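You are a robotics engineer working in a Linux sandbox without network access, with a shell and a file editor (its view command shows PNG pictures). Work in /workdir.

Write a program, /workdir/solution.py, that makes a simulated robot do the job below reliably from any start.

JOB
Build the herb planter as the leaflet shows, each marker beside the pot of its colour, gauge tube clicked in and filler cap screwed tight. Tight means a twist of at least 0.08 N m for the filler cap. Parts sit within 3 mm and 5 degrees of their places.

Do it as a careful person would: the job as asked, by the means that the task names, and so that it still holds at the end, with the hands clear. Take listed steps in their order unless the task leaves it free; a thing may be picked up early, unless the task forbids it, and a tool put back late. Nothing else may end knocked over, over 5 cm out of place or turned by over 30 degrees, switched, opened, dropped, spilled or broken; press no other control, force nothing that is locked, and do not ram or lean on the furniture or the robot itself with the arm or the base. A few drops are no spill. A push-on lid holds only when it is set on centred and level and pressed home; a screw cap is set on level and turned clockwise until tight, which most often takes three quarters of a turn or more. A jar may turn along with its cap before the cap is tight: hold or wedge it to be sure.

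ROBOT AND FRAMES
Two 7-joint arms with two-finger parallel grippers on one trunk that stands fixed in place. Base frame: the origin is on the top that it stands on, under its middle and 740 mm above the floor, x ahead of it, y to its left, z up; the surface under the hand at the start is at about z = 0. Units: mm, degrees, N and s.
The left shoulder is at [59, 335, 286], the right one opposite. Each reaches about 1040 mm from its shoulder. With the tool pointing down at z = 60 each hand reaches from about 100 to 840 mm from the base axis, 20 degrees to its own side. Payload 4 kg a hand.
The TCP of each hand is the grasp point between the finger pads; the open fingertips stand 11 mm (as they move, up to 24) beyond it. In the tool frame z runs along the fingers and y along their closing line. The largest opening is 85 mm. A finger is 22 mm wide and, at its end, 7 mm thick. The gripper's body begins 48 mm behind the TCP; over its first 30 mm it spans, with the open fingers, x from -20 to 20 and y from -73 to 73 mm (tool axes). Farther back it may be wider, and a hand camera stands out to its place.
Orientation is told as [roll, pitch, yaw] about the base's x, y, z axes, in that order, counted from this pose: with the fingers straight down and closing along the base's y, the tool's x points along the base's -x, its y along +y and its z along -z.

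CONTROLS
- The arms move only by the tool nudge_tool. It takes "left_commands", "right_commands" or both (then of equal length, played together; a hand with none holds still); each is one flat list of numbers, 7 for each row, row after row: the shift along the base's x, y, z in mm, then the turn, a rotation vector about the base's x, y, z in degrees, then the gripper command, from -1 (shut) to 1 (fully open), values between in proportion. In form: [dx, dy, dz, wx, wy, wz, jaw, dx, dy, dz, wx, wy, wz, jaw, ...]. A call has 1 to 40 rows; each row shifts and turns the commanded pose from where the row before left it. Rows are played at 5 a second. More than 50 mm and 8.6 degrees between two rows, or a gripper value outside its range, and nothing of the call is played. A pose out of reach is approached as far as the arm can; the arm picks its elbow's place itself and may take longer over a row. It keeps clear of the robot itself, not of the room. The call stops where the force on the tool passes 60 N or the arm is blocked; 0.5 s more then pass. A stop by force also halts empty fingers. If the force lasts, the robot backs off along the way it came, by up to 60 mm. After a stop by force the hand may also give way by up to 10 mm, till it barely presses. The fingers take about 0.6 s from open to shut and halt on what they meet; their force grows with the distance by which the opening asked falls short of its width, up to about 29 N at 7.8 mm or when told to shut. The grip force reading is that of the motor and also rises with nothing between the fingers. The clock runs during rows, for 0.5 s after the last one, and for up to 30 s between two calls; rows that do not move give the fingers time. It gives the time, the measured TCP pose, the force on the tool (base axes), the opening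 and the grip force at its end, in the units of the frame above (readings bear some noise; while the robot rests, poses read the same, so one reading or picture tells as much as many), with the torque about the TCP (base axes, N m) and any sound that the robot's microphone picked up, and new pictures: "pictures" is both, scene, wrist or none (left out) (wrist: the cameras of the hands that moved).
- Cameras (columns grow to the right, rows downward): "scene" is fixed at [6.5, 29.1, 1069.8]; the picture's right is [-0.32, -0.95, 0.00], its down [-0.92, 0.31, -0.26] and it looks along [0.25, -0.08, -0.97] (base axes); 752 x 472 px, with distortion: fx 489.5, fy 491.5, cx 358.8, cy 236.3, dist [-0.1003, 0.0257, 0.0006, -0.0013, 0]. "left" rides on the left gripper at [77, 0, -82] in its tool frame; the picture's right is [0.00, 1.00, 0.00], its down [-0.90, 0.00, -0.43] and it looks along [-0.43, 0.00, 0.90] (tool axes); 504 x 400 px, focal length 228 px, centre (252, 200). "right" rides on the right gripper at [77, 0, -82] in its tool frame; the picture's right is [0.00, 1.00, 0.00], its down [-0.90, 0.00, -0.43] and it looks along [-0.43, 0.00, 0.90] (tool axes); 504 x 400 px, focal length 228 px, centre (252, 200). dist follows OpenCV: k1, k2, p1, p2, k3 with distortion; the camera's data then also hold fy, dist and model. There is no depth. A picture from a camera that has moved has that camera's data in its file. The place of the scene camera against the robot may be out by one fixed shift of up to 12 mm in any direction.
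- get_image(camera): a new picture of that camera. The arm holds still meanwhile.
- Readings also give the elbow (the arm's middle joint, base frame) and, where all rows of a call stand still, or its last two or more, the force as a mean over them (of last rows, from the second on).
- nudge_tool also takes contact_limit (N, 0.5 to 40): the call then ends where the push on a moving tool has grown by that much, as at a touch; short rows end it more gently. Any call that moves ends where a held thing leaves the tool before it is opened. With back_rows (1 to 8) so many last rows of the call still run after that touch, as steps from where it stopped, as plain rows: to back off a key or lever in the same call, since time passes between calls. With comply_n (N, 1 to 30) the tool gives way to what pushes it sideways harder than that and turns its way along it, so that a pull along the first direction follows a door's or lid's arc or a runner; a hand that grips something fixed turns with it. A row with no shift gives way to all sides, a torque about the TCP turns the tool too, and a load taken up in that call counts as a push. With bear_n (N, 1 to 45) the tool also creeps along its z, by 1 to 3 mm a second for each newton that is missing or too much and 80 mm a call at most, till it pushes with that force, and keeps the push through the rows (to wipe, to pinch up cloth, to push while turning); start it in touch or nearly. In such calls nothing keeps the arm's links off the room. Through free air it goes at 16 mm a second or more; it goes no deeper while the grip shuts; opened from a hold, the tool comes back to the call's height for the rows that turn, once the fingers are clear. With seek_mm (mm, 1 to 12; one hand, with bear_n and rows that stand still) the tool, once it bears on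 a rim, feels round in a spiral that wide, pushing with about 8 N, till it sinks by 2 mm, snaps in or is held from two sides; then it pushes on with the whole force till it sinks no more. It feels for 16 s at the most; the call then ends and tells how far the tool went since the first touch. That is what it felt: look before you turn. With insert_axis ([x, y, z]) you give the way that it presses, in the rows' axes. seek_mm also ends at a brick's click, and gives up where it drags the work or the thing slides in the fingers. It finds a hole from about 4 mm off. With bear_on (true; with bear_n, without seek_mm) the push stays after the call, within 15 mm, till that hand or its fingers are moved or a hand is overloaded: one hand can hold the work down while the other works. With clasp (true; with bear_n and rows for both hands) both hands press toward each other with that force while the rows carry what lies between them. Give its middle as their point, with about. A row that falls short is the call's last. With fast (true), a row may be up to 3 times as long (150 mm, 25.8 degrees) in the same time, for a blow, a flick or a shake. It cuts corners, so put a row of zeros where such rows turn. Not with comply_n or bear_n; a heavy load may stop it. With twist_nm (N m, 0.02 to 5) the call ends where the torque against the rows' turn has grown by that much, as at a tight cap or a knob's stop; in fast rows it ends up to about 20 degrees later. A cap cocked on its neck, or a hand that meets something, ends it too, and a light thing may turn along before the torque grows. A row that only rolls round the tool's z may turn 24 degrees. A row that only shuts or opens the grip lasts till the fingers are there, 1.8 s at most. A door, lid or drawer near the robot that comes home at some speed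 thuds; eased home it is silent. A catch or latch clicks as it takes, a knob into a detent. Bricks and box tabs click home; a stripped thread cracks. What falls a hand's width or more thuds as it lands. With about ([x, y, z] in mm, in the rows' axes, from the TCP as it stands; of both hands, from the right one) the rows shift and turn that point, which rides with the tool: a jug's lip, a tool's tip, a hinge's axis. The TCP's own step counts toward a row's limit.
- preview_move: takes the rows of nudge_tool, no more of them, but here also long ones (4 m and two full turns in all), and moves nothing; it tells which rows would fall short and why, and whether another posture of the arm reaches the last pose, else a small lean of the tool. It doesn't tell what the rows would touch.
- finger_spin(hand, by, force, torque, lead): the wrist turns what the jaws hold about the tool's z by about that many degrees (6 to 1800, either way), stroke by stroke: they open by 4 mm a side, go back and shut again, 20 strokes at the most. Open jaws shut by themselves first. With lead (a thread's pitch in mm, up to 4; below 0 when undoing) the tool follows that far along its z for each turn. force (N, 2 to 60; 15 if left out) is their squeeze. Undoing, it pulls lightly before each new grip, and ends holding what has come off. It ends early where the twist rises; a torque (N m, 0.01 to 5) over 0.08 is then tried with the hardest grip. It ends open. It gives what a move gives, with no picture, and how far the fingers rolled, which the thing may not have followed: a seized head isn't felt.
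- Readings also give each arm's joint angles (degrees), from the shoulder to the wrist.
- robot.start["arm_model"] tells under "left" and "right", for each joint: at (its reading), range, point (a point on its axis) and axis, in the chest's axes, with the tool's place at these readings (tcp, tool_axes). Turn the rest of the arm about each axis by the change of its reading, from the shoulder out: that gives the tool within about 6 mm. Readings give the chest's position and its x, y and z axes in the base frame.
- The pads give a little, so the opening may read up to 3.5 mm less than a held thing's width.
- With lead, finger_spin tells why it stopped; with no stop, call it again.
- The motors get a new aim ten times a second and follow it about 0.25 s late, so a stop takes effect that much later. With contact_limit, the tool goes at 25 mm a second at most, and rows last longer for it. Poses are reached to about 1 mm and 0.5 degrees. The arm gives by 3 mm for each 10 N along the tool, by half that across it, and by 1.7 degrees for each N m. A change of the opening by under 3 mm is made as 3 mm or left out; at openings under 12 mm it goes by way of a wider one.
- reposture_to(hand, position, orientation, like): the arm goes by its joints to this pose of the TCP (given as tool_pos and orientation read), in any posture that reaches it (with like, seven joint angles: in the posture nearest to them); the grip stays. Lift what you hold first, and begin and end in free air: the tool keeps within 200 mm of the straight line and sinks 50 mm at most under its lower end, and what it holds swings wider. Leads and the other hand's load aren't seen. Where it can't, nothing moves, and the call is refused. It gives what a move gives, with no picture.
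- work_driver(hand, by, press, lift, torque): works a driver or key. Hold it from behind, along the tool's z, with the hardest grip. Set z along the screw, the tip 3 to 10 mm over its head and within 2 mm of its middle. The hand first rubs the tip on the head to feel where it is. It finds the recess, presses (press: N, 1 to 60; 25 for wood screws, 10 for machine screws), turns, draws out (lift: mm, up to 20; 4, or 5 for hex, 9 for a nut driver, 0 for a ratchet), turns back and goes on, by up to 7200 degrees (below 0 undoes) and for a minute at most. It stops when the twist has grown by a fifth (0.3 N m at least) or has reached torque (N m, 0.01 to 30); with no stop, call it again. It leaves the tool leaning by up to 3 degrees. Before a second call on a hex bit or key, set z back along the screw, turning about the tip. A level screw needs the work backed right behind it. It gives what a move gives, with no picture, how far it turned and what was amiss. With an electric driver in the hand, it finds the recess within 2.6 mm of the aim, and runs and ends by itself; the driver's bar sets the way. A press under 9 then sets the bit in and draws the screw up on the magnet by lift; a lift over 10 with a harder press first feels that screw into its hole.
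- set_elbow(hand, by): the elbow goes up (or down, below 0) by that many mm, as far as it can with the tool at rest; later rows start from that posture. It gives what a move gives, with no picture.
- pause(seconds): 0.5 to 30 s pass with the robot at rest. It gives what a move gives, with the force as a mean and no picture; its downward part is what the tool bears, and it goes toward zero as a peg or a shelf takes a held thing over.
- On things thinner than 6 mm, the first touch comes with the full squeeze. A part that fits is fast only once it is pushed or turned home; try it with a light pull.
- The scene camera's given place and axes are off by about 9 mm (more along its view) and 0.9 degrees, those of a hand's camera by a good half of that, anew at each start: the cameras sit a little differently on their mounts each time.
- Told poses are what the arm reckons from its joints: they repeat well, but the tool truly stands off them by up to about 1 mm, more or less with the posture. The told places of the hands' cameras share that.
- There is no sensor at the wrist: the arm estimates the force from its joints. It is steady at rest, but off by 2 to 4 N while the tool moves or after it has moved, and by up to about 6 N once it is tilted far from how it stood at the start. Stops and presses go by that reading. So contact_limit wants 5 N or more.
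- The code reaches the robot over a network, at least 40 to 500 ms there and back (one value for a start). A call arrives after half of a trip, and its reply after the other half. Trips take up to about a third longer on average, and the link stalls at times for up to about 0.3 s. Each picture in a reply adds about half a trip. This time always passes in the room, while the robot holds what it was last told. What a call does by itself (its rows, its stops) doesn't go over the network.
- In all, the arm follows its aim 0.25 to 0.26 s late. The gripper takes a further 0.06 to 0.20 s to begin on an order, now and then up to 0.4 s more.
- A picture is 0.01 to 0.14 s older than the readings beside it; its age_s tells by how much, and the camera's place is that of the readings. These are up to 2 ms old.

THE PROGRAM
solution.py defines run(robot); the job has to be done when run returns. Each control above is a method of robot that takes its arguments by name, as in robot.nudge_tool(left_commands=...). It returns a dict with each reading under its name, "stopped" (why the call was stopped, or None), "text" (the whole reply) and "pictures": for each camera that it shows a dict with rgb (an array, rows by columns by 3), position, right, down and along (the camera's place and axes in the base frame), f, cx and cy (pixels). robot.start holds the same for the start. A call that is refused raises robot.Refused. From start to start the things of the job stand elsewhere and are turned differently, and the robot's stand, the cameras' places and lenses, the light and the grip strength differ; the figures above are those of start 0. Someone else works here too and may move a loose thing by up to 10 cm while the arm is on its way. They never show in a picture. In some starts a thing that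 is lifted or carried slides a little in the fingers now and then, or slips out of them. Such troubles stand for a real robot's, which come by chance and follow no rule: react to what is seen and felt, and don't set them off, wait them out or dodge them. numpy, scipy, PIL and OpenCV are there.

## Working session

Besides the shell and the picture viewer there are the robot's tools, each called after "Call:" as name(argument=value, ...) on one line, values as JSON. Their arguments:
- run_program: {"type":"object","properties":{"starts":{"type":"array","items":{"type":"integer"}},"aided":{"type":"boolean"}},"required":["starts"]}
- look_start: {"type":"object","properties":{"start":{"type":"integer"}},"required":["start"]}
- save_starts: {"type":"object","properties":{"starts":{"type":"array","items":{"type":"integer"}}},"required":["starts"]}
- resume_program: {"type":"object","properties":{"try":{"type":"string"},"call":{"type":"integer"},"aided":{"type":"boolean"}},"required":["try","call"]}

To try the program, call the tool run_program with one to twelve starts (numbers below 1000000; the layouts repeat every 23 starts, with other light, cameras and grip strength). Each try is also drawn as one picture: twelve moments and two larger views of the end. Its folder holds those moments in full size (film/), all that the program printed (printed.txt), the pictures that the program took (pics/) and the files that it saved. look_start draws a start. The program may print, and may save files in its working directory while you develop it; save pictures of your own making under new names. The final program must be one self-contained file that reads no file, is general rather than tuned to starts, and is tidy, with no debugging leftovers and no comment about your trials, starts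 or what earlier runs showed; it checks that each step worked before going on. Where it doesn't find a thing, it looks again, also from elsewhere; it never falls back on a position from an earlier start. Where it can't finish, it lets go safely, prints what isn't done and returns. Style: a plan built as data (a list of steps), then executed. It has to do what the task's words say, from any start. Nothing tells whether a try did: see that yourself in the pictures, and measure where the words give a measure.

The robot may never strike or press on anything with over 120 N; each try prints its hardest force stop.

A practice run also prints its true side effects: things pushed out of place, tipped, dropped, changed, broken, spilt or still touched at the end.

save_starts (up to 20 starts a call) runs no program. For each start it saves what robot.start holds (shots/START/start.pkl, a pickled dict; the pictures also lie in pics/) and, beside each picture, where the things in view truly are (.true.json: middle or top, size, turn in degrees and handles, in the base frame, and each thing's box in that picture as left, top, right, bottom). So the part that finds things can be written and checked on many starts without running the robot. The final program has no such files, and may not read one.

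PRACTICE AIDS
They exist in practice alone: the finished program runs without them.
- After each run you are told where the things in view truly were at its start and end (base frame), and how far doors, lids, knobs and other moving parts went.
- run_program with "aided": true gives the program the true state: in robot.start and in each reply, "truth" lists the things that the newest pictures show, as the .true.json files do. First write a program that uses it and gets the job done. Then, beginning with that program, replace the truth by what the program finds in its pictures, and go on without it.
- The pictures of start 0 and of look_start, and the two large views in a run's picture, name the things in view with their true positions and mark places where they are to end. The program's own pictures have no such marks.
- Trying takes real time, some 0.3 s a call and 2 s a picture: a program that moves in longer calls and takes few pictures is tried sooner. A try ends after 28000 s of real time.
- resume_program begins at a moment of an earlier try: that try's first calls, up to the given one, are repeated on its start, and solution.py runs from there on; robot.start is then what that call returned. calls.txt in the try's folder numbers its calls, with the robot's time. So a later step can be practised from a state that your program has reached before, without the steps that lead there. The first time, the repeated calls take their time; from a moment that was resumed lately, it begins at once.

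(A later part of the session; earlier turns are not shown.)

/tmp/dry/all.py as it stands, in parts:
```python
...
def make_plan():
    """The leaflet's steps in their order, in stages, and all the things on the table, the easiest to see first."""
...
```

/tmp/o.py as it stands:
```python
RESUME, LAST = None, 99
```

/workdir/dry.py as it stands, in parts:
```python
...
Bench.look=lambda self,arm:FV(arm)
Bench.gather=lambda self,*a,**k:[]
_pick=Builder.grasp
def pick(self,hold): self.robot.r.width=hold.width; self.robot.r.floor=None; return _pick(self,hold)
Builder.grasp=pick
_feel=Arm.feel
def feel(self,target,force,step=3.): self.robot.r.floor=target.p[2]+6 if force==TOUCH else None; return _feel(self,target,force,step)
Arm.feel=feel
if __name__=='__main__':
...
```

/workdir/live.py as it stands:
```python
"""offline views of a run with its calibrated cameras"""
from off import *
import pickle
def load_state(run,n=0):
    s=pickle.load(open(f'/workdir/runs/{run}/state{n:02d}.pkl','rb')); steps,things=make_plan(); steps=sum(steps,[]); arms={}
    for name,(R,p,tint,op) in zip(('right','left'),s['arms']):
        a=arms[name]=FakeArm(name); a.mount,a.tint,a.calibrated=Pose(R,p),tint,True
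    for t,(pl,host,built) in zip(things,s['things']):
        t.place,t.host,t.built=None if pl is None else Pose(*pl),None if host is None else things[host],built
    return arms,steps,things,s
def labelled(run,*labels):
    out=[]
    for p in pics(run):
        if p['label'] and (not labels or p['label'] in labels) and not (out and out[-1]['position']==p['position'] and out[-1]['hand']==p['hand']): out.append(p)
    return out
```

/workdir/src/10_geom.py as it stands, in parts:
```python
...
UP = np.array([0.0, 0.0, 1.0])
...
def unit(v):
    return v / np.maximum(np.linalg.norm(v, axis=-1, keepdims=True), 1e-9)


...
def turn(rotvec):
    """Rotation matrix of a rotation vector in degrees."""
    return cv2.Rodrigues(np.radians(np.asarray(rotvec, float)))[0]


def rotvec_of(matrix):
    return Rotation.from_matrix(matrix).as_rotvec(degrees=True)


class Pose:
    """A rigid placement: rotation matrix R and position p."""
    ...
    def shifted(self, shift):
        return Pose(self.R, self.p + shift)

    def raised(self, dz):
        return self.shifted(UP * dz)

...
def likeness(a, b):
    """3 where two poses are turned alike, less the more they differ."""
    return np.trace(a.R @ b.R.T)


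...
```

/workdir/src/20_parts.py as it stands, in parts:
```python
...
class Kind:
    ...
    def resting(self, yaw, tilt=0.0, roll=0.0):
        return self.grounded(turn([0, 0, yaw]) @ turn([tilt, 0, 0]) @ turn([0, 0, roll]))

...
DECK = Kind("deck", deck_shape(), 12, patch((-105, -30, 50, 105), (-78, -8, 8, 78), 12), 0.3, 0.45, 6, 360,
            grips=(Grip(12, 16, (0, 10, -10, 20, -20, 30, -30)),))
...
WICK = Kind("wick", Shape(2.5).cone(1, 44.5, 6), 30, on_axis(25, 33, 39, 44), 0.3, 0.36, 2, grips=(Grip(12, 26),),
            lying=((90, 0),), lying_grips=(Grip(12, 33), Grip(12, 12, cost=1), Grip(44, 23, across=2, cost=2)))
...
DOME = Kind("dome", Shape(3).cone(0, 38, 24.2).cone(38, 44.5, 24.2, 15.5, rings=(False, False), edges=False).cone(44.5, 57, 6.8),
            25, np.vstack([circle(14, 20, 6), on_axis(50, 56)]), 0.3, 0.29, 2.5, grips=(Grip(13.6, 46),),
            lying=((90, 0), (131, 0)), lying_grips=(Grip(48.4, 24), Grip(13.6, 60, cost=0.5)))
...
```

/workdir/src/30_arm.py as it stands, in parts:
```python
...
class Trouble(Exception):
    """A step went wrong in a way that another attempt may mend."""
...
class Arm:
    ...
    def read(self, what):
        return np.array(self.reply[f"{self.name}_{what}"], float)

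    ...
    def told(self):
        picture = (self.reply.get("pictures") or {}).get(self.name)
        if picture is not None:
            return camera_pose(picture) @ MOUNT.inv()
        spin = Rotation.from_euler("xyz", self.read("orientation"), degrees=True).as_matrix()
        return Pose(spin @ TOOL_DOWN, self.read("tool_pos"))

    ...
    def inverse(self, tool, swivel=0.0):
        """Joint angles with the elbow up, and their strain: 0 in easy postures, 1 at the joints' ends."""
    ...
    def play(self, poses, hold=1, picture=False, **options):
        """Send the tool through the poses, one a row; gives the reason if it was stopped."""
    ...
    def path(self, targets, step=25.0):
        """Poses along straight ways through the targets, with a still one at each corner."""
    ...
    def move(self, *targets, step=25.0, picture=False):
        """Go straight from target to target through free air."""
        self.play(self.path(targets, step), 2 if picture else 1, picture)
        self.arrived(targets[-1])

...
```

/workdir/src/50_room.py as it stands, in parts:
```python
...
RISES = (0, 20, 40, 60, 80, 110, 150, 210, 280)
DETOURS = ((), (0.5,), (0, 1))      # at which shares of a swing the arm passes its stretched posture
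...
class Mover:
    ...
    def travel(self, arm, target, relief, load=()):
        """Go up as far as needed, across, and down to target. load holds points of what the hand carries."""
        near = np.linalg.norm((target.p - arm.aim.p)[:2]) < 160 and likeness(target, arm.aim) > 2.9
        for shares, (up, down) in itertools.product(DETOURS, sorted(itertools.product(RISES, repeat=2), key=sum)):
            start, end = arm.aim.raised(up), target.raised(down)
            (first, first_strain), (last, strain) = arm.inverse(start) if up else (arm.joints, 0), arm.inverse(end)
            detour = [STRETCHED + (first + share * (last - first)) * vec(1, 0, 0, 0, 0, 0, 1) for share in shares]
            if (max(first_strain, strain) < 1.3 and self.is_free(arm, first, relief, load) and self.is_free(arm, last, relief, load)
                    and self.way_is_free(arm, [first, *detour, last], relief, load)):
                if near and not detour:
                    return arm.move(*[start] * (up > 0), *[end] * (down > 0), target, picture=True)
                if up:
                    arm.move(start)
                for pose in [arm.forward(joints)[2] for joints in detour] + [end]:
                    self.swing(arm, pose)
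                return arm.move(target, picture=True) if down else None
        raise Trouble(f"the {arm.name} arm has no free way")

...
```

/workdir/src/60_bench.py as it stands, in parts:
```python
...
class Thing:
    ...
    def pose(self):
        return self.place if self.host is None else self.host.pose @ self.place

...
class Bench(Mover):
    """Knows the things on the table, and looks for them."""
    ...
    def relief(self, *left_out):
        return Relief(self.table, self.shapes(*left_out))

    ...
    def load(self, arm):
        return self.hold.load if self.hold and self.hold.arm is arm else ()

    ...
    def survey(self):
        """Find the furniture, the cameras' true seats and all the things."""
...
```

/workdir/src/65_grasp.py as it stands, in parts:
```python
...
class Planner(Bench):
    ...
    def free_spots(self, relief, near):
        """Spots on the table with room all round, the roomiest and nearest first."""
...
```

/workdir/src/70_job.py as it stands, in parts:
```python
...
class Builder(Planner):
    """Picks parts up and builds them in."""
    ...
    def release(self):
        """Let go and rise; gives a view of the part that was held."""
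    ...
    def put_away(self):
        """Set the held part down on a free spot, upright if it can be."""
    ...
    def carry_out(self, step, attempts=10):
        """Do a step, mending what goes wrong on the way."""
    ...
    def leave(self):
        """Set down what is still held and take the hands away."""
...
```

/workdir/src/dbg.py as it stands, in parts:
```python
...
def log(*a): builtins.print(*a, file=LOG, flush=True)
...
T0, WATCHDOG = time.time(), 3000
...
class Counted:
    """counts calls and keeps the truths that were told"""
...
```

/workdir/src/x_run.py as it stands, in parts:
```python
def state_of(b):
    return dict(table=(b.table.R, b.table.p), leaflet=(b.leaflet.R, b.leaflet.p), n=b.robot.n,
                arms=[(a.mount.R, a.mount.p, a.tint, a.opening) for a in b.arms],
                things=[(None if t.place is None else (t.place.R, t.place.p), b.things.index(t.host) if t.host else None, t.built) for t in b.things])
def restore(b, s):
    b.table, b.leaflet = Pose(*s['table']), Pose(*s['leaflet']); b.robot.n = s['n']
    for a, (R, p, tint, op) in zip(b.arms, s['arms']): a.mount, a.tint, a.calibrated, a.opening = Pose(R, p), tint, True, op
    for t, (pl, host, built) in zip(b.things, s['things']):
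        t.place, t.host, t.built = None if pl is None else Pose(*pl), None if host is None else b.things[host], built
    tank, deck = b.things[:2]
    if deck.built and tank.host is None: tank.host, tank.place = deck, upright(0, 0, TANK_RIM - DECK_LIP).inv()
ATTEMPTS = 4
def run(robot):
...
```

```bash
cd /workdir && cat src/70_job.py
```

```text
# ---------------------------------------------------------------- handling

TOUCH = 6.0
LEAD, PRESS, TIGHT = 3.0, 4.0, 0.22     # the cap's thread in mm a turn, mm of push on it, and the twist to reach in N m
PECKS = [vec(np.cos(a), np.sin(a), 0) * r for r, count in ((0, 1), (1.2, 6), (2.3, 8), (3.5, 12))
         for a in sorted(np.arange(count) * 2 * np.pi / count, key=lambda a: abs(np.sin(a)))]


class Builder(Planner):
    """Picks parts up and builds them in."""

    def assembly(self, thing):
        """The shape of a thing with all that is built into it, and the other things, which may hide it."""
        parts, shape = [part for part in self.parts_of(thing) if part.kind is not TANK], Shape()
        for part in [thing, *parts]:
            shape.join(part.kind.shape, part.place.p * (part is not thing))
        return shape, self.shapes(thing, *parts)

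    def refit(self, thing, views):
        """Fit a thing to the pictures; gives the share of its edges that the newest of them shows."""
        kind, (shape, others) = thing.kind, self.assembly(thing)
        spread = (3, 3, 1.5, 0, 0, 3) if thing.pose.tilt > 30 else (3, 3, 1.5, kind.askew, kind.askew, 3 * bool(kind.period))
        was = thing.place  #dbg
        thing.place = refine(shape, thing.pose, views, spread, blockers=others, pivot=kind.pivot)[0]
        log("    refit", thing, len(views), "share %.2f" % edge_share(shape, thing.pose, views[-1:], others), "moved", six(was, thing.place), "z %.1f" % thing.place.p[2])  #dbg
        snap("refit_%s" % thing, views[-1:], [(shape, thing.place)], blockers=others)  #dbg
        return edge_share(shape, thing.pose, views[-1:], others)

    def look_at(self, arm, tool, spot):
        """A view of spot with the hand turned as tool."""
        relief = self.skyline()
        self.travel(arm, self.vantage(arm, tool, spot, relief, self.load(arm)), relief, self.load(arm))
        mark(arm, "vantage")  #dbg
        return self.look(arm)

    def approach(self, hold):
        """Look at a thing from aside and from just above; gives the rise from which the fingers can go down round it."""
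        arm, thing, kind = hold.arm, hold.thing, hold.thing.kind
        self.take_turn(arm)
        planned = thing.pose
        views = [self.look_at(arm, hold.tool_for(planned), planned(kind.pivot))]
        if self.refit(thing, views) < kind.plain:
            self.ghosts.append((kind, planned(kind.pivot)))
            raise Lost(thing, planned(kind.pivot))
        if thing.colour in POT_HOLES: log("    colours", ["%s %.2f" % (c, judge(kind, c, thing.pose, views, self.shapes(thing))) for c in POT_HOLES])  #dbg
        thing.place = max(spins(kind, thing.pose), key=lambda pose: likeness(pose, planned))
        if np.linalg.norm(thing.pose(kind.pivot) - planned(kind.pivot)) > 8 or likeness(thing.pose, planned) < 2.97:
            raise Trouble(f"the {thing} is not where it was")

        arm.opening = hold.opening
        top = thing.pose(kind.hull)[:, 2].max()
        rise = top + 8 - hold.tool_for(thing.pose)(hand_points(round(hold.width)))[:, 2].min()
        self.travel(arm, hold.tool_for(thing.pose).raised(rise), self.skyline())
        mark(arm, "over")  #dbg
        views.append(self.look(arm))
        if self.refit(thing, views) < 0.25:
            raise Lost(thing, planned(kind.pivot))
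        told_truth(self.robot, thing.pose(kind.pivot), thing.pose)  #dbg
        return rise

    def grasp(self, hold):
        arm, thing = hold.arm, hold.thing
        self.attempt = arm, hold.tool_for(thing.pose)
        rise = self.approach(hold)
        tool = hold.tool_for(thing.pose)
        arm.move(tool.raised(rise), step=5)
        left = arm.feel(tool, 10)
        if left > 3:
            raise Missed(thing, f"the fingers met something beside the {thing}")
        arm.opening = 0.0
        arm.play([], hold=4, picture=True)
        mark(arm, "shut")  #dbg
        log("    shut on %.1f" % arm.width, arm.read("grip_force"), "left %.1f" % left, six(tool, arm.told()))  #dbg
        if not hold.narrowest < arm.width < hold.width + 2.5:
            width = arm.width
            arm.grip(hold.opening)
            raise Missed(thing, f"the fingers shut to {width:.0f} mm on the {thing}")
        view = self.look(arm)
        hold.inside = hold.inside.shifted(((view.tool.inv() @ thing.pose).p - hold.inside.p) * (1, 0, 1))   # the pads centre it
        hold.seen = self.fit_in_hand(hold, hold.inside, view, (3, 2, 1.5, 1.5), self.shapes(thing))[0]
        self.hold, thing.place = hold, None
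        free = refine(thing.kind.shape, view.tool @ hold.inside, [view], (0.01, 2, 0, 0, 0, 0), (3, 2, 1.5, 1.5), self.shapes(thing), view.tool.R)  #dbg
        log("    in hand support %.2f" % free[1], "y %.1f" % ((view.tool.inv() @ free[0]).p - hold.inside.p)[1], six(hold.inside, hold.seen))  #dbg
        snap("shut_%s" % thing, [view], [(thing.kind.shape, view.tool @ hold.inside)])  #dbg

    @staticmethod
    def fit_in_hand(hold, inside, view, radii, blockers=()):
        """The pose in the tool's frame that the picture shows of a held part, free to slide down between the pads."""
        kind, pose = hold.thing.kind, view.tool @ inside
        if hold.level and kind is not DECK:
            pose, support = refine(kind.shape, pose, [view], (0, 0, 5, 0, 0, 0), radii, blockers, pose.R)
        else:
            pad = inside.inv()(vec(0, 0, fingertip(hold.width) - PAD_DEPTH))
            pose, support = refine(kind.shape, pose, [view], (2, 0.3, 4, 0, 5, 0), radii, blockers, view.tool.R, pad)
        return view.tool.inv() @ pose, support

    def watch_hold(self, view):
        """See whether the held part has slid; gives the view without it."""
        hold = self.hold
        shape = hold.thing.kind.shape
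        before = refine(shape, view.tool @ hold.seen, [view], (0,) * 6, (1.5,))[1]
        seen, support = self.fit_in_hand(hold, hold.seen, view, (8, 6, 4, 3, 2, 1.5))
        slid = seen @ hold.seen.inv() @ hold.inside
        log("    held %.2f / %.2f" % (before, support), "width", hold.arm.width, six(hold.inside, slid))  #dbg
        shift = (hold.inside.inv() @ slid).p
        if support > before + 0.12 and np.linalg.norm(shift) > 1 and not (hold.level and shift[2] > 0):
            log("    SLID")  #dbg
            snap("slid_%s" % hold.thing, [view], [(shape, view.tool @ seen), (shape, view.tool @ hold.seen)])  #dbg
            hold.inside, hold.seen = slid, seen
        return view.without([(shape, view.tool @ hold.inside)])

    def aim_for(self, goals, relief, dislike=lambda tool: 0):
        """Which of the goals suits the arm, and how far over it the held part is clear of all else."""
        hold = self.hold
        cost, which = self.best_goal(hold, goals, relief, dislike)
        if cost == np.inf:
            hold.troubles += 1
            raise Trouble(f"the {hold.thing} cannot be set down as it is held")
        tool = hold.tool_for(goals[which])
        self.attempt = hold.arm, tool
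        rise = 7 - min(0, relief.headroom(tool(np.vstack(hold.load)), 4).min())
        log("    goal cost %.2f rise %.0f" % (cost, rise), hold.arm.inverse(tool)[0])  #dbg
        return which, rise

    def hover(self, step):
        """Bring the held part just over its seat; gives the seat, turned as suits the arm, and the rise above it."""
        hold, host = self.hold, step.host
        arm = hold.arm
        self.take_turn(arm)
        seats = spins(hold.thing.kind, step.seat)
        dislike = (lambda tool: -arm.inverse(tool)[0][6] / 100) if step.finish == "screw" else (lambda tool: 0)
        which, rise = self.aim_for([host.pose @ seat for seat in seats], self.relief(), dislike)
        seat, views = seats[which], []
        if hold.thing.kind is not DECK:
            views.append(self.watch_hold(self.look_at(arm, hold.tool_for(host.pose @ seat), (host.pose @ seat).p + UP * rise)))
            if self.refit(host, views) < 0.42:
                raise Lost(host, host.pose.p)
            log("    empty", self.is_seated(step, views))  #dbg
        self.travel(arm, hold.tool_for(host.pose @ seat).raised(rise), self.skyline(), hold.load)
        mark(arm, "hover")  #dbg
        views.append(self.watch_hold(self.look(arm)))
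        if hold.thing.kind is not DECK and self.refit(host, views) < 0.3:
            raise Lost(host, host.pose.p)
        return seat, rise

    def insert(self, step):
        """Lower the held part into its seat; where it meets a rim, try again a little aside."""
        hold = self.hold
        arm = hold.arm
        seat, rise = self.hover(step)
        tool = hold.tool_for(step.host.pose @ seat)
        axes = turn([0, 0, heading(tool.R[:, 1]) - 90])
        log("    foot seen off by", axes.T @ ((tool @ self.fit_in_hand(hold, hold.seen, self.look(arm), (4, 3, 2, 1.5, 1.5))[0]).p - (tool @ hold.inside).p))  #dbg
        for shift in PECKS:
            target = tool.shifted(axes @ shift)
            arm.move(Pose(arm.aim.R, (*arm.aim.p[:2], target.p[2] + rise)), target.raised(rise), step=5)
            left = arm.feel(target.raised(-6), TOUCH) - 6
            log("    lowered", shift, "left %.1f" % left, "off", axes.T @ (arm.told().p - target.p), "F", arm.read("ft_force"))  #dbg
            if arm.width < hold.narrowest:
                raise Trouble(f"the {hold.thing} has left the fingers")
            if left < -5:
                break
            if left < step.slack:
                return
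            rise = min(rise, left + 4)
        raise Lost(step.host, step.host.pose.p)

    def click(self):
        """Press the held part down, harder and harder, until it is heard to snap in."""
        arm = self.hold.arm
        start = arm.told().p[2]  #dbg
        slack = arm.read("ft_force")[2]
        for _ in range(9):
            if "snap" in str(arm.reply.get("heard")) or arm.read("ft_force")[2] > slack + 34:
                break
            arm.play(arm.path([arm.aim.raised(-4)], 2), hold=2)
            log("    pressed by %.1f" % (start - arm.told().p[2]), arm.read("ft_force"), arm.reply.get("heard"))  #dbg
        heard = "snap" in str(arm.reply.get("heard"))
        arm.relax()
        if not heard:
            raise Trouble(f"the {self.hold.thing} has not clicked in")

    def room_to_roll(self, way, relief):
        """By how many degrees the hand can roll about the upright, clockwise (way -1) or back (way 1)."""
        hold = self.hold
        for angle in range(0, 250, 10):
            tool = hold.arm.aim.spun(way * (angle + 10)).raised(25)
            if way * hold.arm.inverse(tool)[0][6] > 125 or self.rate(hold.arm, tool, hold.width, hold.width + 12, relief) > 5.5:
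                break
        return angle

    def twist(self, angle, **options):
        """Roll clockwise, pressing lightly and following the thread; gives the reason if it was stopped."""
        arm = self.hold.arm
        start = arm.aim.raised(arm.told().p[2] - arm.aim.p[2] - PRESS)
        turns = np.linspace(0, angle, int(np.ceil(angle / 4)) + 1)
        stopped = arm.play([start.spun(-a).raised(-a * LEAD / 360) for a in turns], hold=2, **options)
        log("    twist %.0f" % angle, "z %.1f" % arm.told().p[2], arm.joints, "T %.2f" % arm.read("ft_torque")[2], arm.read("ft_force"), "STOP" * bool(stopped))  #dbg
        return stopped

    def unhand(self):
        """Open the fingers round the cap; gives the twist that they held against it."""
        arm = self.hold.arm
        held = arm.read("ft_torque")[2]
        arm.relax()
        arm.grip(self.hold.width + 12)
        log("    unhand %.2f" % (held - arm.read("ft_torque")[2]), "z %.1f" % arm.told().p[2])  #dbg
        return held - arm.read("ft_torque")[2]

    def screw(self):
        """Turn the held cap clockwise, stroke by stroke, until it withstands a good twist."""
        arm, relief = self.hold.arm, self.relief()
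        slack = arm.read("ft_torque")[2]
        for _ in range(32):
            room = self.room_to_roll(-1, relief)
            if room < 20:
                self.unhand()
                back = self.room_to_roll(1, relief)
                if back < 30:
                    raise Trouble(f"the hand has no room to turn the {self.hold.thing}")
                arm.move(arm.aim.spun(back / 2), arm.aim.spun(back))
            elif self.twist(min(room, 60), twist_nm=0.2) or arm.read("ft_torque")[2] > slack + TIGHT:
                self.twist(4)
                if self.unhand() > TIGHT:
                    return
            else:
                continue
            slack = arm.read("ft_torque")[2]
            arm.grip(0)
        raise Trouble(f"the {self.hold.thing} does not come tight")

    def release(self):
        """Let go and rise; gives a view of the part that was held."""
        hold = self.hold
        arm = hold.arm
        hold.thing.place, self.hold = arm.told() @ hold.inside, None
        arm.grip(hold.width + NARROW)
        log("    open T %.2f" % arm.read("ft_torque")[2])  #dbg
        back = arm.aim.shifted(-14 * arm.aim.R[:, 2])
        arm.move(back, back.raised(36), step=12, picture=True)
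        mark(arm, "after")  #dbg
        return self.look(arm)

    def set_down(self, rest):
        """Set the held part down on the table, and see how it stays."""
        hold = self.hold
        arm, thing = hold.arm, hold.thing
        self.take_turn(arm)
        goals = hold.set_downs(rest)
        which, rise = self.aim_for(goals, self.relief())
        self.travel(arm, hold.tool_for(goals[which]).raised(rise + 10), self.skyline(), hold.load)
        self.watch_hold(self.look(arm))
        left = arm.feel(hold.tool_for(goals[which]).raised(-6), TOUCH) - 6
        log("    set down, left %.1f" % left)  #dbg
        if left > 5:
            raise Trouble(f"something is in the way of the {thing}")
        arm.relax()
        view = self.release()
        snap("aside_%s" % thing, [view], [(thing.kind.shape, thing.pose)])  #dbg
        if not self.look_closely(thing, rest(thing.kind.pivot)):
            raise Lost(thing, rest.p)

    def put_away(self):
        """Set the held part down on a free spot, upright if it can be."""
        hold, relief = self.hold, self.relief()
        kind = hold.thing.kind
        for limit, way, spot in itertools.product((2, 6), ((0, 0), *kind.lying), self.free_spots(relief, hold.arm.aim.p)):
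            for rest in rests(kind, spot, *way):
                if self.best_goal(hold, hold.set_downs(rest), relief)[0] < limit:
                    return self.set_down(rest)
        raise Trouble(f"there is no room to set the {hold.thing} down")

    def drag(self, thing):
        """Draw a part that the fingers cannot get round into the open, with their tips on top of it."""
        arm, tool, shift = self.drag_route(thing)
        self.attempt, around = (arm, tool), thing.pose.p + shift
        log("   drag", arm.name, tool.p, shift)  #dbg
        self.take_turn(arm)
        arm.grip(0)
        self.travel(arm, tool.raised(15), self.skyline())
        arm.feel(tool.raised(-12), 5, step=2)
        arm.move(arm.aim.shifted(shift), step=3)
        arm.move(arm.aim.raised(40))
        self.hunt(thing, around)

    def fetch(self, step):
        """Take a step's part in a hold that suits its seat, by way of the table where that is needed."""
        thing = step.part
        for _ in range(5):
            hold, rest = self.route(thing, spins(thing.kind, step.host.pose @ step.seat))
            log("  ", hold.arm.name, "at", thing.pose.p, "tilt %.0f lean %.0f" % (thing.pose.tilt, 180 - hold.tool_for(thing.pose).tilt), "width", hold.width, "opening", hold.opening, hold.arm.inverse(hold.tool_for(thing.pose))[0])  #dbg
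            self.grasp(hold)
            hold.arm.move(hold.arm.aim.raised(24), step=8)
            inject(self, hold)  #dbg
            if rest is None:
                return
            self.set_down(rest)
        raise Trouble(f"no grasp takes the {thing} to its place")

    def look_over(self, host):
        """Views of the tank or the deck from all round, to which it is fitted anew."""
        views = self.circle_round(self.arm_for(host.pose.p), host.pose)
        if not views or self.refit(host, views) < 0.3:
            raise Lost(host, host.pose.p)
        return views

    def is_seated(self, step, views):
        """Whether the pictures show a step's part where it belongs."""
        kind, others, goal = step.part.kind, self.shapes(step.part), step.goal
        pose = refine(kind.shape, goal, views, (2,) * 6, blockers=others, pivot=kind.pivot)[0]
        log("    check", step.part, len(views), "share %.2f judge %.2f" % (edge_share(kind.shape, pose, views, others), judge(kind, step.part.colour, pose, views, others)), six(goal, pose))  #dbg
        return (edge_share(kind.shape, pose, views, others) > 0.33 and likeness(pose, goal) > 2.992
                and np.linalg.norm(pose(kind.pivot) - goal(kind.pivot)) < 3)

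    def confirm(self, step, views):
        """Make sure that a part is in its seat; one that turns up elsewhere has to be built in again."""
        thing, host = step.part, step.host
        if not (views and self.is_seated(step, views) or self.is_seated(step, self.look_over(host))):
            thing.host, thing.place, thing.built = None, step.goal, False
            if self.hunt(thing, step.goal.p) and np.linalg.norm(thing.pose.p - step.goal.p) > 4:
                step.placed = False
                raise Trouble(f"the {thing} is not in its seat")
            print(f"The {thing} was felt to go in, but the pictures do not bear that out.")
            log("  UNCONFIRMED", thing)  #dbg
        told_truth(self.robot, step.goal.p, host.pose)  #dbg
        snap("after_%s" % thing, views, [(thing.kind.shape, step.goal)], blockers=self.shapes(thing))  #dbg
        if thing.kind is DECK:
            thing.place, host.host, host.place = step.goal, thing, step.seat.inv()
        else:
            thing.host, thing.place = host, step.seat
        thing.built = True

    def build_in(self, step):
        """Go on with a step from wherever it stands."""
        thing, views = step.part, []
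        if not step.placed:
            if self.hold is None:
                self.fetch(step)
            self.insert(step)
            step.placed = True
        elif step.finish and not thing.built:
            holds = self.holds(thing, thing.pose, self.relief(thing))
            if not holds:
                raise Trouble(f"the {thing} cannot be reached in its place")
            self.grasp(holds[0][1])
        if self.hold:
            try:
                if step.finish:
                    getattr(self, step.finish)()
            finally:
                views.append(self.release())
                thing.place = step.goal
            if step.finish == "screw":
                self.settle(step.host, step.goal.p, views[0])
        self.confirm(step, views)

    def settle(self, host, centre, view):
        """Find the host again, which may have turned along about this centre."""
        turned = [nudged(host.pose, vec(0, 0, 0, 0, 0, -angle), host.pose.inv()(centre), np.eye(3)) for angle in range(0, 70, 2)]
        fits = [refine(host.kind.shape, pose, [view], (3, 3, 0, 0, 0, 2), (8, 5, 3, 2), self.shapes(*self.things)) for pose in turned]
        log("    settled", six(host.pose, max(fits, key=lambda fit: fit[1])[0]), "%.2f" % max(f[1] for f in fits))  #dbg
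        host.place = max(fits, key=lambda fit: fit[1])[0]

    def recover(self, step, trouble):
        """Get back to a known state after a trouble."""
        hold, thing = self.hold, step.part
        if hold and hold.arm.grip(0) < hold.narrowest:
            self.hold, self.fell_at = None, hold.arm.told().p
            log("  DROPPED at", self.fell_at)  #dbg
            if np.linalg.norm((self.fell_at - step.goal.p)[:2]) < 50 and self.is_seated(step, self.look_over(step.host)):
                thing.place, step.placed = step.goal, True
            return
        if type(trouble) is not Lost and self.attempt:
            self.failures.append(self.attempt)
        if isinstance(trouble, Lost):
            if trouble.thing is thing and step.placed:
                self.look_over(step.host)
                thing.place = step.goal
            elif self.hunt(trouble.thing, trouble.around) and trouble.thing is thing and not self.holds(thing, thing.pose, self.relief(thing)):
                self.drag(thing)
        if hold:
            hold.troubles += 1
            if hold.troubles > 1:
                self.put_away()

    def carry_out(self, step, attempts=10):
        """Do a step, mending what goes wrong on the way."""
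        thing, trouble, self.fell_at = step.part, None, None
        for _ in range(attempts):
            try:
                if trouble:
                    self.recover(step, trouble)
                if self.hold is None and thing.place is None:
                    self.hunt(thing, self.table.p if self.fell_at is None else self.fell_at)
                    if thing.place is None:
                        raise Trouble(f"the {thing} is nowhere to be seen")
                return self.build_in(step)
            except (Trouble, self.robot.Refused) as new:
                log("  TROUBLE", new)  #dbg
                trouble = new
        raise Trouble(str(trouble))

    def inspect(self, steps):
        """Look over what these steps have built, and go back to any part that is not seen in its seat."""
        try:
            views = self.look_over(steps[0].host)
        except Trouble:
            views = []
        for step in steps:
            if not (views and self.is_seated(step, views)):
                self.carry_out(step)

    def leave(self):
        """Set down what is still held and take the hands away."""
        if self.hold:
            try:
                self.put_away()
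            except Trouble:
                if self.hold:
                    self.hold.arm.feel(self.hold.arm.aim.raised(-self.hold.arm.aim.p[2]), TOUCH)
                    self.release()
        for arm in self.arms:
            self.take_turn(arm)
```

```bash
cd /workdir && cat drops.py resurvey.py; ls -la /tmp/t1_*.pkl; cat /tmp/t1.py; (timeout 250 python3 /tmp/t3.py 0 > /tmp/t3_0.txt 2>&1 &) ; timeout 250 python3 /tmp/t3.py 1 > /tmp/t3_1.txt 2>&1; sleep 5; cat /tmp/t3_0.txt /tmp/t3_1.txt | cut -c1-200 | head -80
```

```text
"""the dropped-part data of run 020"""
from live import *
import json
def drop_list():
    return [(f.split('/')[-2],int(f[-6:-4])) for f in sorted(glob.glob('/workdir/runs/020_*/drop*.pkl'))]
_P={}
def load_drop(run,n,with_views=True):
    s=pickle.load(open(f'/workdir/runs/{run}/drop{n:02d}.pkl','rb')); steps,things=make_plan(); arms={}
    for name,(R,p,tint,op) in zip(('right','left'),s['arms']):
        a=arms[name]=FakeArm(name); a.mount,a.tint,a.calibrated=Pose(R,p),tint,True
    for t,(pl,host,built) in zip(things,s['things']): t.place=None if pl is None else Pose(*pl)
    b=object.__new__(Builder); b.things=things; b.table=Pose(*s['table']); b.leaflet=Pose(*s['leaflet']); b.ghosts=[]; b.hold=None; b.failures=[]
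    thing=things[s['index']]
    meta=[m for m in map(json.loads,open(f'/workdir/runs/{run}/meta.jsonl')) if m['label']=='drop%02d'%n]
    if run not in _P: _P[run]=pics(run)
    views=[]
    for m in meta if with_views else []:
        p=dict([p for p in _P[run] if p['hand']==m['hand'] and np.abs(np.array(m['pos'])-p['position']).max()<0.06][-1]); views.append(mkview(arms[m['hand']],p,m['width']))
    T=[t for m in meta for t in m['truth'] or [] if t['name'].split()[-1]==thing.kind.name.split()[-1] and (thing.colour not in POT_HOLES or thing.colour in t['name'])]
    others=[t.pose(t.kind.pivot) for t in things if t.kind is thing.kind and t.place is not None and t.colour==thing.colour]
    T=[t for t in T if all(np.hypot(*(vec(*t['centre'])-o)[:2])>12 for o in others)]
    T=sorted(T,key=lambda t:np.hypot(*(vec(*t['centre'])-s['spot'])[:2]))
    return b,thing,views,s['spot'],(T[0] if T else None)
def crop(v,point,mm=130,size=200,gamma=.75,items=()):
    local=v.camera.inv()(point); k=size/(mm*v.focal/max(local[2],50)); c=v.pixels(local)
    im=np.clip(255*(v.rgb/255.)**gamma,0,255).astype(np.uint8)
    M=np.array([[k,0,size/2-k*c[0]],[0,k,size/2-k*c[1]]]); im=cv2.warpAffine(im,M,(size,size),flags=cv2.INTER_CUBIC)
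    for shape,pose in items:
        P,_=seen_outline(shape,pose,v); 
        for p in v.pixels(P[P[:,2]>20])*k+M[:,2]:
            if abs(p).max()<2000: cv2.circle(im,tuple(np.int32(p*8)),7,(255,0,0),-1,cv2.LINE_AA,3)
    return im
def label(im,text): return cv2.putText(im.copy(),text,(3,12),0,.42,(255,255,0),1)
"""python3 resurvey.py RUN: survey offline on the recorded pictures; writes runs/RUN/state00.pkl if missing"""
import resource
from runs_io import *
text=open('/workdir/dry.py').read()
exec(text.split("class FV:")[0])
def resurvey(run_):
    global LOG
    LOG=open('/tmp/dry/%s_survey.txt'%run_,'w')
    queue={h:[p for p in pics(run_,h) if p['label'] in ('park','visit')] for h in ('left','right')}
    queue={h:[p for i,p in enumerate(q) if i==0 or p['position']!=q[i-1]['position']] for h,q in queue.items()}
    queue={h:[p for i,p in enumerate(q) if i==0 or p['label']!='park'] for h,q in queue.items()}
    def look(self,arm):
        return View(arm,loadpic(dict(queue[arm.name].pop(0))))
    Bench.look=look
    _visit=Bench.visit
    Bench.visit=lambda self,arm,*a,**k: _visit(self,arm,*a,**k) if queue[arm.name] else []
    steps,things=make_plan(); b=Builder(Counted(Fake()),things); t0=time.process_time()
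    b.survey(); Bench.visit=_visit
    print(run_,'cpu %.0f'%(time.process_time()-t0),'MB',resource.getrusage(0).ru_maxrss//1024,'missing',[str(t) for t in things if t.place is None])
    f='/workdir/runs/%s/state00.pkl'%run_
    if not os.path.exists(f): pickle.dump(state_of(b),open(f,'wb'))
    return b
if __name__=='__main__':
    for r in sys.argv[1:]: resurvey(r)
-rw-r--r-- 1 agent agent 17283 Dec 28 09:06 /tmp/t1_0.pkl
-rw-r--r-- 1 agent agent 17663 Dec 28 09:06 /tmp/t1_1.pkl
import sys; sys.path.insert(0,'/workdir')
from drops import *
import off
off.log=lambda *a:None
out={}; only=sys.argv[2:]; part=int(sys.argv[1])
for k,(run,n) in enumerate(drop_list()):
    if k%2!=part: continue
    b,thing,_,spot,T=load_drop(run,n,False)
    if only and thing.kind.name.split()[-1] not in only: continue
    b,thing,views,spot,T=load_drop(run,n); kind=thing.kind; t0=time.process_time()
    score,pose=b.best_sighting(thing,views,(spot,240))
    mid=UP*(kind.hull[:,2].max()/2)
    out[run,n]=[(s,p.R,p.p) for s,p in b.seen[:3]]
    if pose is None: print(kind.name[-6:],run[-2:],n,'NONE',T and T['centre']); continue
    alt=[s for s,p in b.seen if np.linalg.norm(p(mid)-pose(mid))>6 or angle_between(p.R[:,2],pose.R[:,2])>15]
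    print(kind.name[-6:],run[-2:],n,'v%d %.2f/%.2f'%(len(views),score,alt[0] if alt else 0),'tilt %.0f'%pose.tilt,'z %.0f'%pose(kind.hull)[:,2].min(),*(['| true',T['tilt'],'err',(pose(mid)-T['centre']).round().astype(int)] if T else []),'%.0fs'%(time.process_time()-t0),flush=True)
pickle.dump(out,open('/tmp/t1_%d.pkl'%part,'wb'))
marker 14:0 72 -l10/w11-> 72 -l40/w5-> 0 -l0/w5-> goal 3s
marker 14:5 95 -l10/w30-> 72 -l40/w5-> 0 -l0/w5-> goal 3s
marker 14:14 150 DRAG -r30/w5-> 72 -l40/w5-> 0 -l0/w5-> goal 49s
pot 15:1 72 -r0/w57-> 72 -r40/w57-> 0 -l24/w57-> goal 3s
marker 15:9 95 -l10/w30-> 72 -r30/w5-> 0 -l10/w5-> goal 4s
pot 15:12 89 DRAG DRAG -r20/w57-> 72 -l30/w57-> 0 -r24/w57-> goal 7s
marker 18:0 180 -l40/w30-> 95 -l50/w6-> 0 -l10/w5-> goal 26s
marker 18:9 72 -r30/w5-> 0 -l10/w5-> goal 1s
pot 19:1 73 -l10/w57-> 72 -r30/w57-> 0 -l12/w57-> goal 3s
marker 19:5 95 -l10/w30-> 72 -r40/w5-> 0 -r0/w5-> goal 3s
marker 20:5 95 -l10/w6-> 72 -l40/w5-> 0 -l0/w5-> goal 3s
marker 20:9 149 STUCK 3s
pot 20:12 123 -r0/w57-> 89 -l50/w57-> 0 -l0/w57-> goal 6s
float 14:4 107 -r20/w18-> 90 -r50/w6-> 0 -r12/w6-> goal 7s
pot 14:6 123 -r0/w57-> 89 -r40/w57-> 0 -r0/w57-> goal 3s
pot 14:12 123 DRAG -r20/w57-> 72 -r40/w57-> 0 -r12/w57-> goal 6s
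marker 15:0 95 -r11/w54-> 95 -l50/w30-> 0 -r10/w5-> goal 29s
marker 15:5 95 -l0/w30-> 72 -l40/w5-> 0 -l0/w5-> goal 3s
marker 15:14 130 -l40/w6-> 72 -r30/w5-> 0 -l10/w5-> goal 3s
pot 18:1 72 DRAG -l10/w57-> 72 -r30/w57-> 0 -l12/w57-> goal 5s
float 18:4 97 -r10/w6-> 90 -r60/w6-> 0 -r12/w6-> goal 4s
pot 19:6 72 STUCK 1s
marker 19:14 95 -l20/w11-> 72 -r30/w5-> 0 -l10/w5-> goal 52s
pot 20:1 73 DRAG -l10/w57-> 72 -l40/w57-> 0 -l12/w57-> goal 3s
pot 20:6 72 -r0/w57-> 72 -r30/w57-> 0 -r0/w57-> goal 2s
marker 20:14 95 STUCK 2s
pot 21:6 72 -r50/w57-> 0 -r12/w57-> goal 1s
marker 21:14 95 -l50/w6-> 0 -l10/w5-> goal 4s
marker 22:5 95 -l50/w30-> 0 -l0/w5-> goal 3s
marker 22:9 95 -r20/w30-> 72 -r40/w5-> 0 -l0/w5-> goal 4s
pot 22:12 123 NOWAY 0s
```

```bash
cd /workdir && grep -l "no free way" runs/0{17,18,19,20}_*/log.txt; for f in $(grep -l "no free way" runs/0{19,20}_*/log.txt); do echo == $f; grep -n -B14 -m1 "no free way" $f | cut -c1-260; grep -c "no free way" $f; done
```

```text
runs/020_start18/log.txt
== runs/020_start18/log.txt
117-      [218 nudge_tool t=665] heard: thud
118-   dropped from 100 [-3.7 -0.7  0. ] [-2.3 -0.7 50. ] None
119-   rests yellow marker [ 12.6 -31.1  11. ] tilt 71 yaw -59.0 [-12.0, 34.0]
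120-STEP 6 filler cap call 228 t 697 cpu 88 real 1235
121-   direct cost 0.54
122-    refit filler cap 1 share 0.74 moved [-1.   0.3 -1.2  0.  -0.   0. ] z -1.3
123-    refit filler cap 2 share 0.68 moved [ 0.3  0.3 -0.1 -0.  -0.   0. ] z -1.4
124-    shut on 40.9 37.8 left -0.5 [-0.4 -0.6  1.3  0.1  0.1 -0.2]
125-    in hand support 0.55 y 0.1 [ 0.   0.   0.4 -0.   0.  -0. ]
126-      [237 nudge_tool t=722] left hand out of reach, approached as far as the arm can: row 4 (row 4: joint 4, 6 at its end (1 is at the shoulder); short by 20.0 mm and 7.0 degrees)
127-   short [ 483.3 -134.6  139.6] [-3.8 -8.8 17.6  6.  -2.7 -0.2] [-41.1  79.8   7.4   2.7   7.3 116.4 -74.1] (array([-39.9,  80.8,   0. ,   0. ,  19.3, 123.4, -72.9]), 1.931376582813225)
128-GIVEN UP the left arm fell short
129-STEP 1 wick call 238 t 724 cpu 88 real 1286
130-   direct cost 1.14
131:GIVEN UP the left arm has no free way
5
```

```bash
cd /workdir && cp -r src old/src_ctx7 && python3 - <<'E'
import re
p='src/50_room.py'; s=open(p).read()
s=s.replace('''        """Go up as far as needed, across, and down to target. load holds points of what the hand carries."""
        near = np.linalg.norm((target.p - arm.aim.p)[:2]) < 160 and likeness(target, arm.aim) > 2.9
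        for shares, (up, down) in itertools.product(DETOURS, sorted(itertools.product(RISES, repeat=2), key=sum)):
            start, end = arm.aim.raised(up), target.raised(down)
''','''        """Go up as far as needed, across, and down to target. load holds points of what the hand carries."""
        near = np.linalg.norm((target.p - arm.aim.p)[:2]) < 160 and likeness(target, arm.aim) > 2.9
        ways_up = (UP, UP + unit((arm.shoulder - arm.aim.p) * (1, 1, 0)))       # an outstretched arm can only rise inward
        for way, shares, (up, down) in itertools.product(ways_up, DETOURS, sorted(itertools.product(RISES, repeat=2), key=sum)):
            start, end = arm.aim.shifted(up * way), target.raised(down)
''')
open(p,'w').write(s)
p='dry.py'; s=open(p).read()
s=s.replace("Bench.gather=lambda self,*a,**k:[]\n","""Bench.gather=lambda self,*a,**k:[]
def _locate(self,thing,views,near):
    if thing.place is None: thing.place=self.fallen
    return True
Bench.locate=_locate
Bench.best_sighting=lambda self,thing,views,region:(.7,thing.place or self.fallen)
""")
open(p,'w').write(s)
E
cat > src/x_inj.py <<'E'


exec(open('/workdir/src/x_run.py').read().split('ATTEMPTS')[0]) if False else None
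E
python3 - <<'E'
s=open('/workdir/src/x_run.py').read().split('ATTEMPTS = 4')[0]
s+='''WATCHDOG = 3300
ORDER = [0, 4, 5, 7, 8, 12, 16, 9, 13, 17, 18]
DROPS = {0, 4, 7, 8, 12, 16, 9, 13, 17, 18}
PENDING = []
def inject(b, hold):
    if not PENDING: return
    rng = PENDING.pop(); arm = hold.arm
    h = rng.uniform(5, 80); spin = np.r_[rng.normal(size=2) * rng.choice([1, 8, 12]), 0]
    if hold.thing.kind is WICK: h, spin = 40, rotvec_of(arm.aim.R @ turn([0, 32, 0]) @ arm.aim.R.T)
    if hold.thing.kind is DOME: h, spin = h / 2, rotvec_of(arm.aim.R @ turn([0, rng.choice([-25, 25]), 0]) @ arm.aim.R.T)
    top = arm.aim.raised(h); tilted = Pose(turn(spin) @ top.R, top.p)
    arm.move(top)
    if h > 20 and arm.inverse(tilted.raised(50))[1] < 1.1: arm.move(tilted); top = tilted
    arm.opening = hold.width + 14
    drift = np.r_[rng.normal(size=2) * rng.choice([2, 10]), 40]
    arm.play(arm.path([top.shifted(drift)], 12), hold=3); arm.aim = arm.told()
    log('   INJECTED from %.0f' % (h + 24), spin, drift)
    if RESUME and hasattr(b.robot.r, 'kin'):
        k = hold.thing.kind; b.robot.r.width = 0; b.fallen = k.resting(rng.uniform(0, 360), *k.lying[rng.integers(len(k.lying))]).shifted(b.free_spots(b.relief(), top.p)[0])
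    raise Trouble('injected drop')
def run(robot):
    import signal
    try: signal.alarm(WATCHDOG + 120)
    except Exception: pass
    robot = Counted(robot)
    stages, things = make_plan(); steps = sum(stages, [])
    b = Builder(robot, things)
    if RESUME: restore(b, pickle.load(open('/workdir/runs/%s/state%02d.pkl' % RESUME, 'rb')))
    else: b.survey()
    for i in ORDER:
        step = steps[i]
        if step.part.built: step.placed = True; continue
        if time.time() - T0 > WATCHDOG - 700 or robot.n > 950: break
        if 12 <= i < 16 and not steps[i - 4].part.built: continue
        pickle.dump(state_of(b), open('state%02d.pkl' % i, 'wb'))
        log('STEP', i, step.part, 'call', robot.n, 't %.0f cpu %.0f real %.0f' % (robot.t, time.process_time(), time.time() - T0))
        PENDING[:] = [np.random.default_rng(int(abs(things[0].pose.p[0]) * 1000) + i)] * (i in DROPS)
        try:
            b.carry_out(step, 7)
        except Trouble as e:
            log('GIVEN UP', e)
            if step.part.kind is DECK: return
            try:
                if b.hold: b.put_away()
            except Trouble as e: log('STUCK', e); return
        except Exception:
            log('CRASH', traceback.format_exc())
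            if b.hold: b.release()
    b.leave()
    log('END', robot.n, robot.t)
'''
open('/workdir/src/x_inj.py','w').write(s)
E
ls runs | tail -20; (X=x_inj.py timeout 400 python3 dry.py 019_start12 019_start14 019_start16 2>&1 | cut -c1-200 | tail -70)
```

```text
017_start1
017_start2
017_start4
017_start5
017_start7
018_start0
019_start12
019_start13
019_start14
019_start15
019_start16
019_start18
019_start19
020_start14
020_start15
020_start18
020_start19
020_start20
020_start21
020_start22
```

```bash
cd /workdir; ls -lat /tmp/dry | head -5; for r in 12 14 16; do echo == $r; grep -E "^STEP|TROUBLE|GIVEN|CRASH|END|Error|stopover|drag" /tmp/dry/019_start$r.txt | cut -c1-130 | head -50; done
```

```text
total 820
-rw-r--r-- 1 agent agent  21260 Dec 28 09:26 019_start16.txt
-rw-r--r-- 1 agent agent   4721 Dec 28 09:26 state18.pkl
-rw-r--r-- 1 agent agent   4720 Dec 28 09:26 state17.pkl
-rw-r--r-- 1 agent agent   4720 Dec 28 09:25 state09.pkl
== 12
STEP 0 wick call 43 t 0 cpu 0 real 0
  TROUBLE injected drop
   stopover cost 4.50 [ 582.5 -487.8    6. ] yaw -30 tilt 90
   stopover cost 3.78 [ 567.5 -513.8    0. ] yaw 0 tilt 0
STEP 4 float call 110 t 215 cpu 6 real 6
  TROUBLE injected drop
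   stopover cost 4.65 [ 596.5 -463.6    9. ] yaw -30 tilt 90
   stopover cost 3.12 [ 567.5 -513.8    0. ] yaw 0 tilt 0
STEP 5 deck call 179 t 426 cpu 12 real 12
STEP 7 gauge tube call 192 t 461 cpu 13 real 12
   stopover cost 3.94 [ 584.  -485.3   15.6] yaw -30 tilt 94
  TROUBLE injected drop
   stopover cost 4.26 [ 567.5 -666.7   15.6] yaw 180 tilt 94
STEP 8 green pot call 245 t 615 cpu 20 real 19
  TROUBLE injected drop
   stopover cost 3.56 [ 567.5 -603.8    0. ] yaw 0 tilt 0
STEP 12 dome call 299 t 791 cpu 24 real 23
  TROUBLE injected drop
   stopover cost 5.11 [ 165.  -565.4   24.2] yaw 150 tilt 90
   stopover cost 4.56 [ 177.5 -573.8   -0. ] yaw 0 tilt 0
STEP 16 green marker call 366 t 1032 cpu 35 real 35
   stopover cost 4.58 [387.5  -3.8   0. ] yaw 0 tilt 0
  TROUBLE injected drop
   stopover cost 3.27 [229.6 258.1   2.7] yaw 150 tilt 72
   stopover cost 2.99 [387.5  -3.8   0. ] yaw 0 tilt 0
STEP 9 purple pot call 435 t 1266 cpu 50 real 50
  TROUBLE no grasp takes the purple pot to its place
  TROUBLE no grasp takes the purple pot to its place
  TROUBLE no grasp takes the purple pot to its place
  TROUBLE no grasp takes the purple pot to its place
  TROUBLE no grasp takes the purple pot to its place
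  TROUBLE no grasp takes the purple pot to its place
  TROUBLE no grasp takes the purple pot to its place
GIVEN UP no grasp takes the purple pot to its place
STEP 17 purple marker call 435 t 1266 cpu 102 real 102
  TROUBLE injected drop
   stopover cost 3.50 [567.5 252.5   2.7] yaw -90 tilt 72
   stopover cost 1.42 [567.5 296.2   0. ] yaw 0 tilt 0
STEP 18 yellow marker call 502 t 1477 cpu 107 real 108
  TROUBLE injected drop
   stopover cost 1.45 [567.5 296.2   0. ] yaw 0 tilt 0
END 554 1652.5580088947283
== 14
STEP 0 wick call 43 t 0 cpu 110 real 111
  TROUBLE injected drop
   stopover cost 4.66 [ 574.5 -695.8    6. ] yaw 180 tilt 90
   stopover cost 2.98 [ 574.5 -575.8    0. ] yaw 0 tilt 0
STEP 4 float call 113 t 222 cpu 116 real 117
  TROUBLE injected drop
   stopover cost 4.57 [ 624.7 -546.8    9. ] yaw -60 tilt 90
   stopover cost 3.51 [ 574.5 -575.8    0. ] yaw 0 tilt 0
STEP 5 deck call 181 t 428 cpu 122 real 123
STEP 7 gauge tube call 194 t 463 cpu 123 real 123
   stopover cost 2.77 [ 603.  -559.4   15.6] yaw -60 tilt 94
  TROUBLE injected drop
   stopover cost 4.52 [ 138.1 -544.3   15.6] yaw 150 tilt 94
STEP 8 green pot call 250 t 650 cpu 128 real 129
  TROUBLE injected drop
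   stopover cost 3.44 [574.5 265.6  18.8] yaw 180 tilt 72
   stopover cost 0.89 [574.5 294.2  -0. ] yaw 0 tilt 0
STEP 12 dome call 318 t 882 cpu 134 real 135
  TROUBLE injected drop
   stopover cost 6.51 [342.9 216.7  24.2] yaw 60 tilt 90
   stopover cost 2.66 [364.5 264.2  -0. ] yaw 0 tilt 0
STEP 16 green marker call 387 t 1123 cpu 150 real 151
  TROUBLE injected drop
   stopover cost 3.17 [574.5 250.4   2.7] yaw -90 tilt 72
   stopover cost 1.72 [574.5 294.2  -0. ] yaw 0 tilt 0
STEP 9 purple pot call 454 t 1339 cpu 156 real 157
  TROUBLE no grasp takes the purple pot to its place
  TROUBLE no grasp takes the purple pot to its place
  TROUBLE no grasp takes the purple pot to its place
  TROUBLE no grasp takes the purple pot to its place
  TROUBLE no grasp takes the purple pot to its place
  TROUBLE no grasp takes the purple pot to its place
  TROUBLE no grasp takes the purple pot to its place
GIVEN UP no grasp takes the purple pot to its place
STEP 17 purple marker call 454 t 1339 cpu 212 real 214
  TROUBLE injected drop
   stopover cost 2.50 [364.5 264.2  -0. ] yaw 0 tilt 0
STEP 18 yellow marker call 507 t 1527 cpu 215 real 217
  TROUBLE injected drop
   stopover cost 6.75 [574.5 248.3   6.9] yaw 180 tilt 95
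   stopover cost 2.18 [574.5 294.2  -0. ] yaw 0 tilt 0
END 576 1756.0003639403028
== 16
STEP 0 wick call 43 t 0 cpu 244 real 246
  TROUBLE injected drop
   stopover cost 4.42 [ 346.6 -690.3    6. ] yaw 120 tilt 90
  TROUBLE the wick was not found
   stopover cost 3.35 [ 342.6 -675.3   -0. ] yaw 0 tilt 0
STEP 4 float call 115 t 237 cpu 258 real 261
  TROUBLE injected drop
   stopover cost 4.94 [ 632.8 -556.3    9. ] yaw -60 tilt 90
   stopover cost 2.97 [ 582.6 -555.3    0. ] yaw 0 tilt 0
STEP 5 deck call 183 t 456 cpu 263 real 265
STEP 7 gauge tube call 196 t 498 cpu 263 real 266
  TROUBLE injected drop
   stopover cost 3.40 [ 249.7 -405.3   15.6] yaw 90 tilt 94
STEP 8 green pot call 249 t 695 cpu 266 real 268
  TROUBLE injected drop
   stopover cost 3.41 [582.6 256.1  18.8] yaw 180 tilt 72
   stopover cost 0.88 [582.6 284.7   0. ] yaw 0 tilt 0
STEP 12 dome call 317 t 914 cpu 271 real 273
  TROUBLE injected drop
   stopover cost 4.46 [582.6 309.7  24.2] yaw 0 tilt 90
   stopover cost 2.07 [582.6 284.7   0. ] yaw 0 tilt 0
STEP 16 green marker call 384 t 1115 cpu 275 real 277
  TROUBLE injected drop
   stopover cost 8.27 [ 259.7 -535.     6.9] yaw 150 tilt 95
   stopover cost 3.84 [ 552.6 -675.3    0. ] yaw 0 tilt 0
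STEP 9 purple pot call 451 t 1345 cpu 304 real 307
  TROUBLE no grasp takes the purple pot to its place
  TROUBLE no grasp takes the purple pot to its place
  TROUBLE no grasp takes the purple pot to its place
  TROUBLE no grasp takes the purple pot to its place
  TROUBLE no grasp takes the purple pot to its place
  TROUBLE no grasp takes the purple pot to its place
  TROUBLE no grasp takes the purple pot to its place
GIVEN UP no grasp takes the purple pot to its place
STEP 17 purple marker call 451 t 1345 cpu 353 real 356
  TROUBLE injected drop
   stopover cost 6.89 [582.6 238.9   6.9] yaw 180 tilt 95
   stopover cost 2.31 [582.6 284.7   0. ] yaw 0 tilt 0
STEP 18 yellow marker call 520 t 1569 cpu 379 real 382
  TROUBLE injected drop
```

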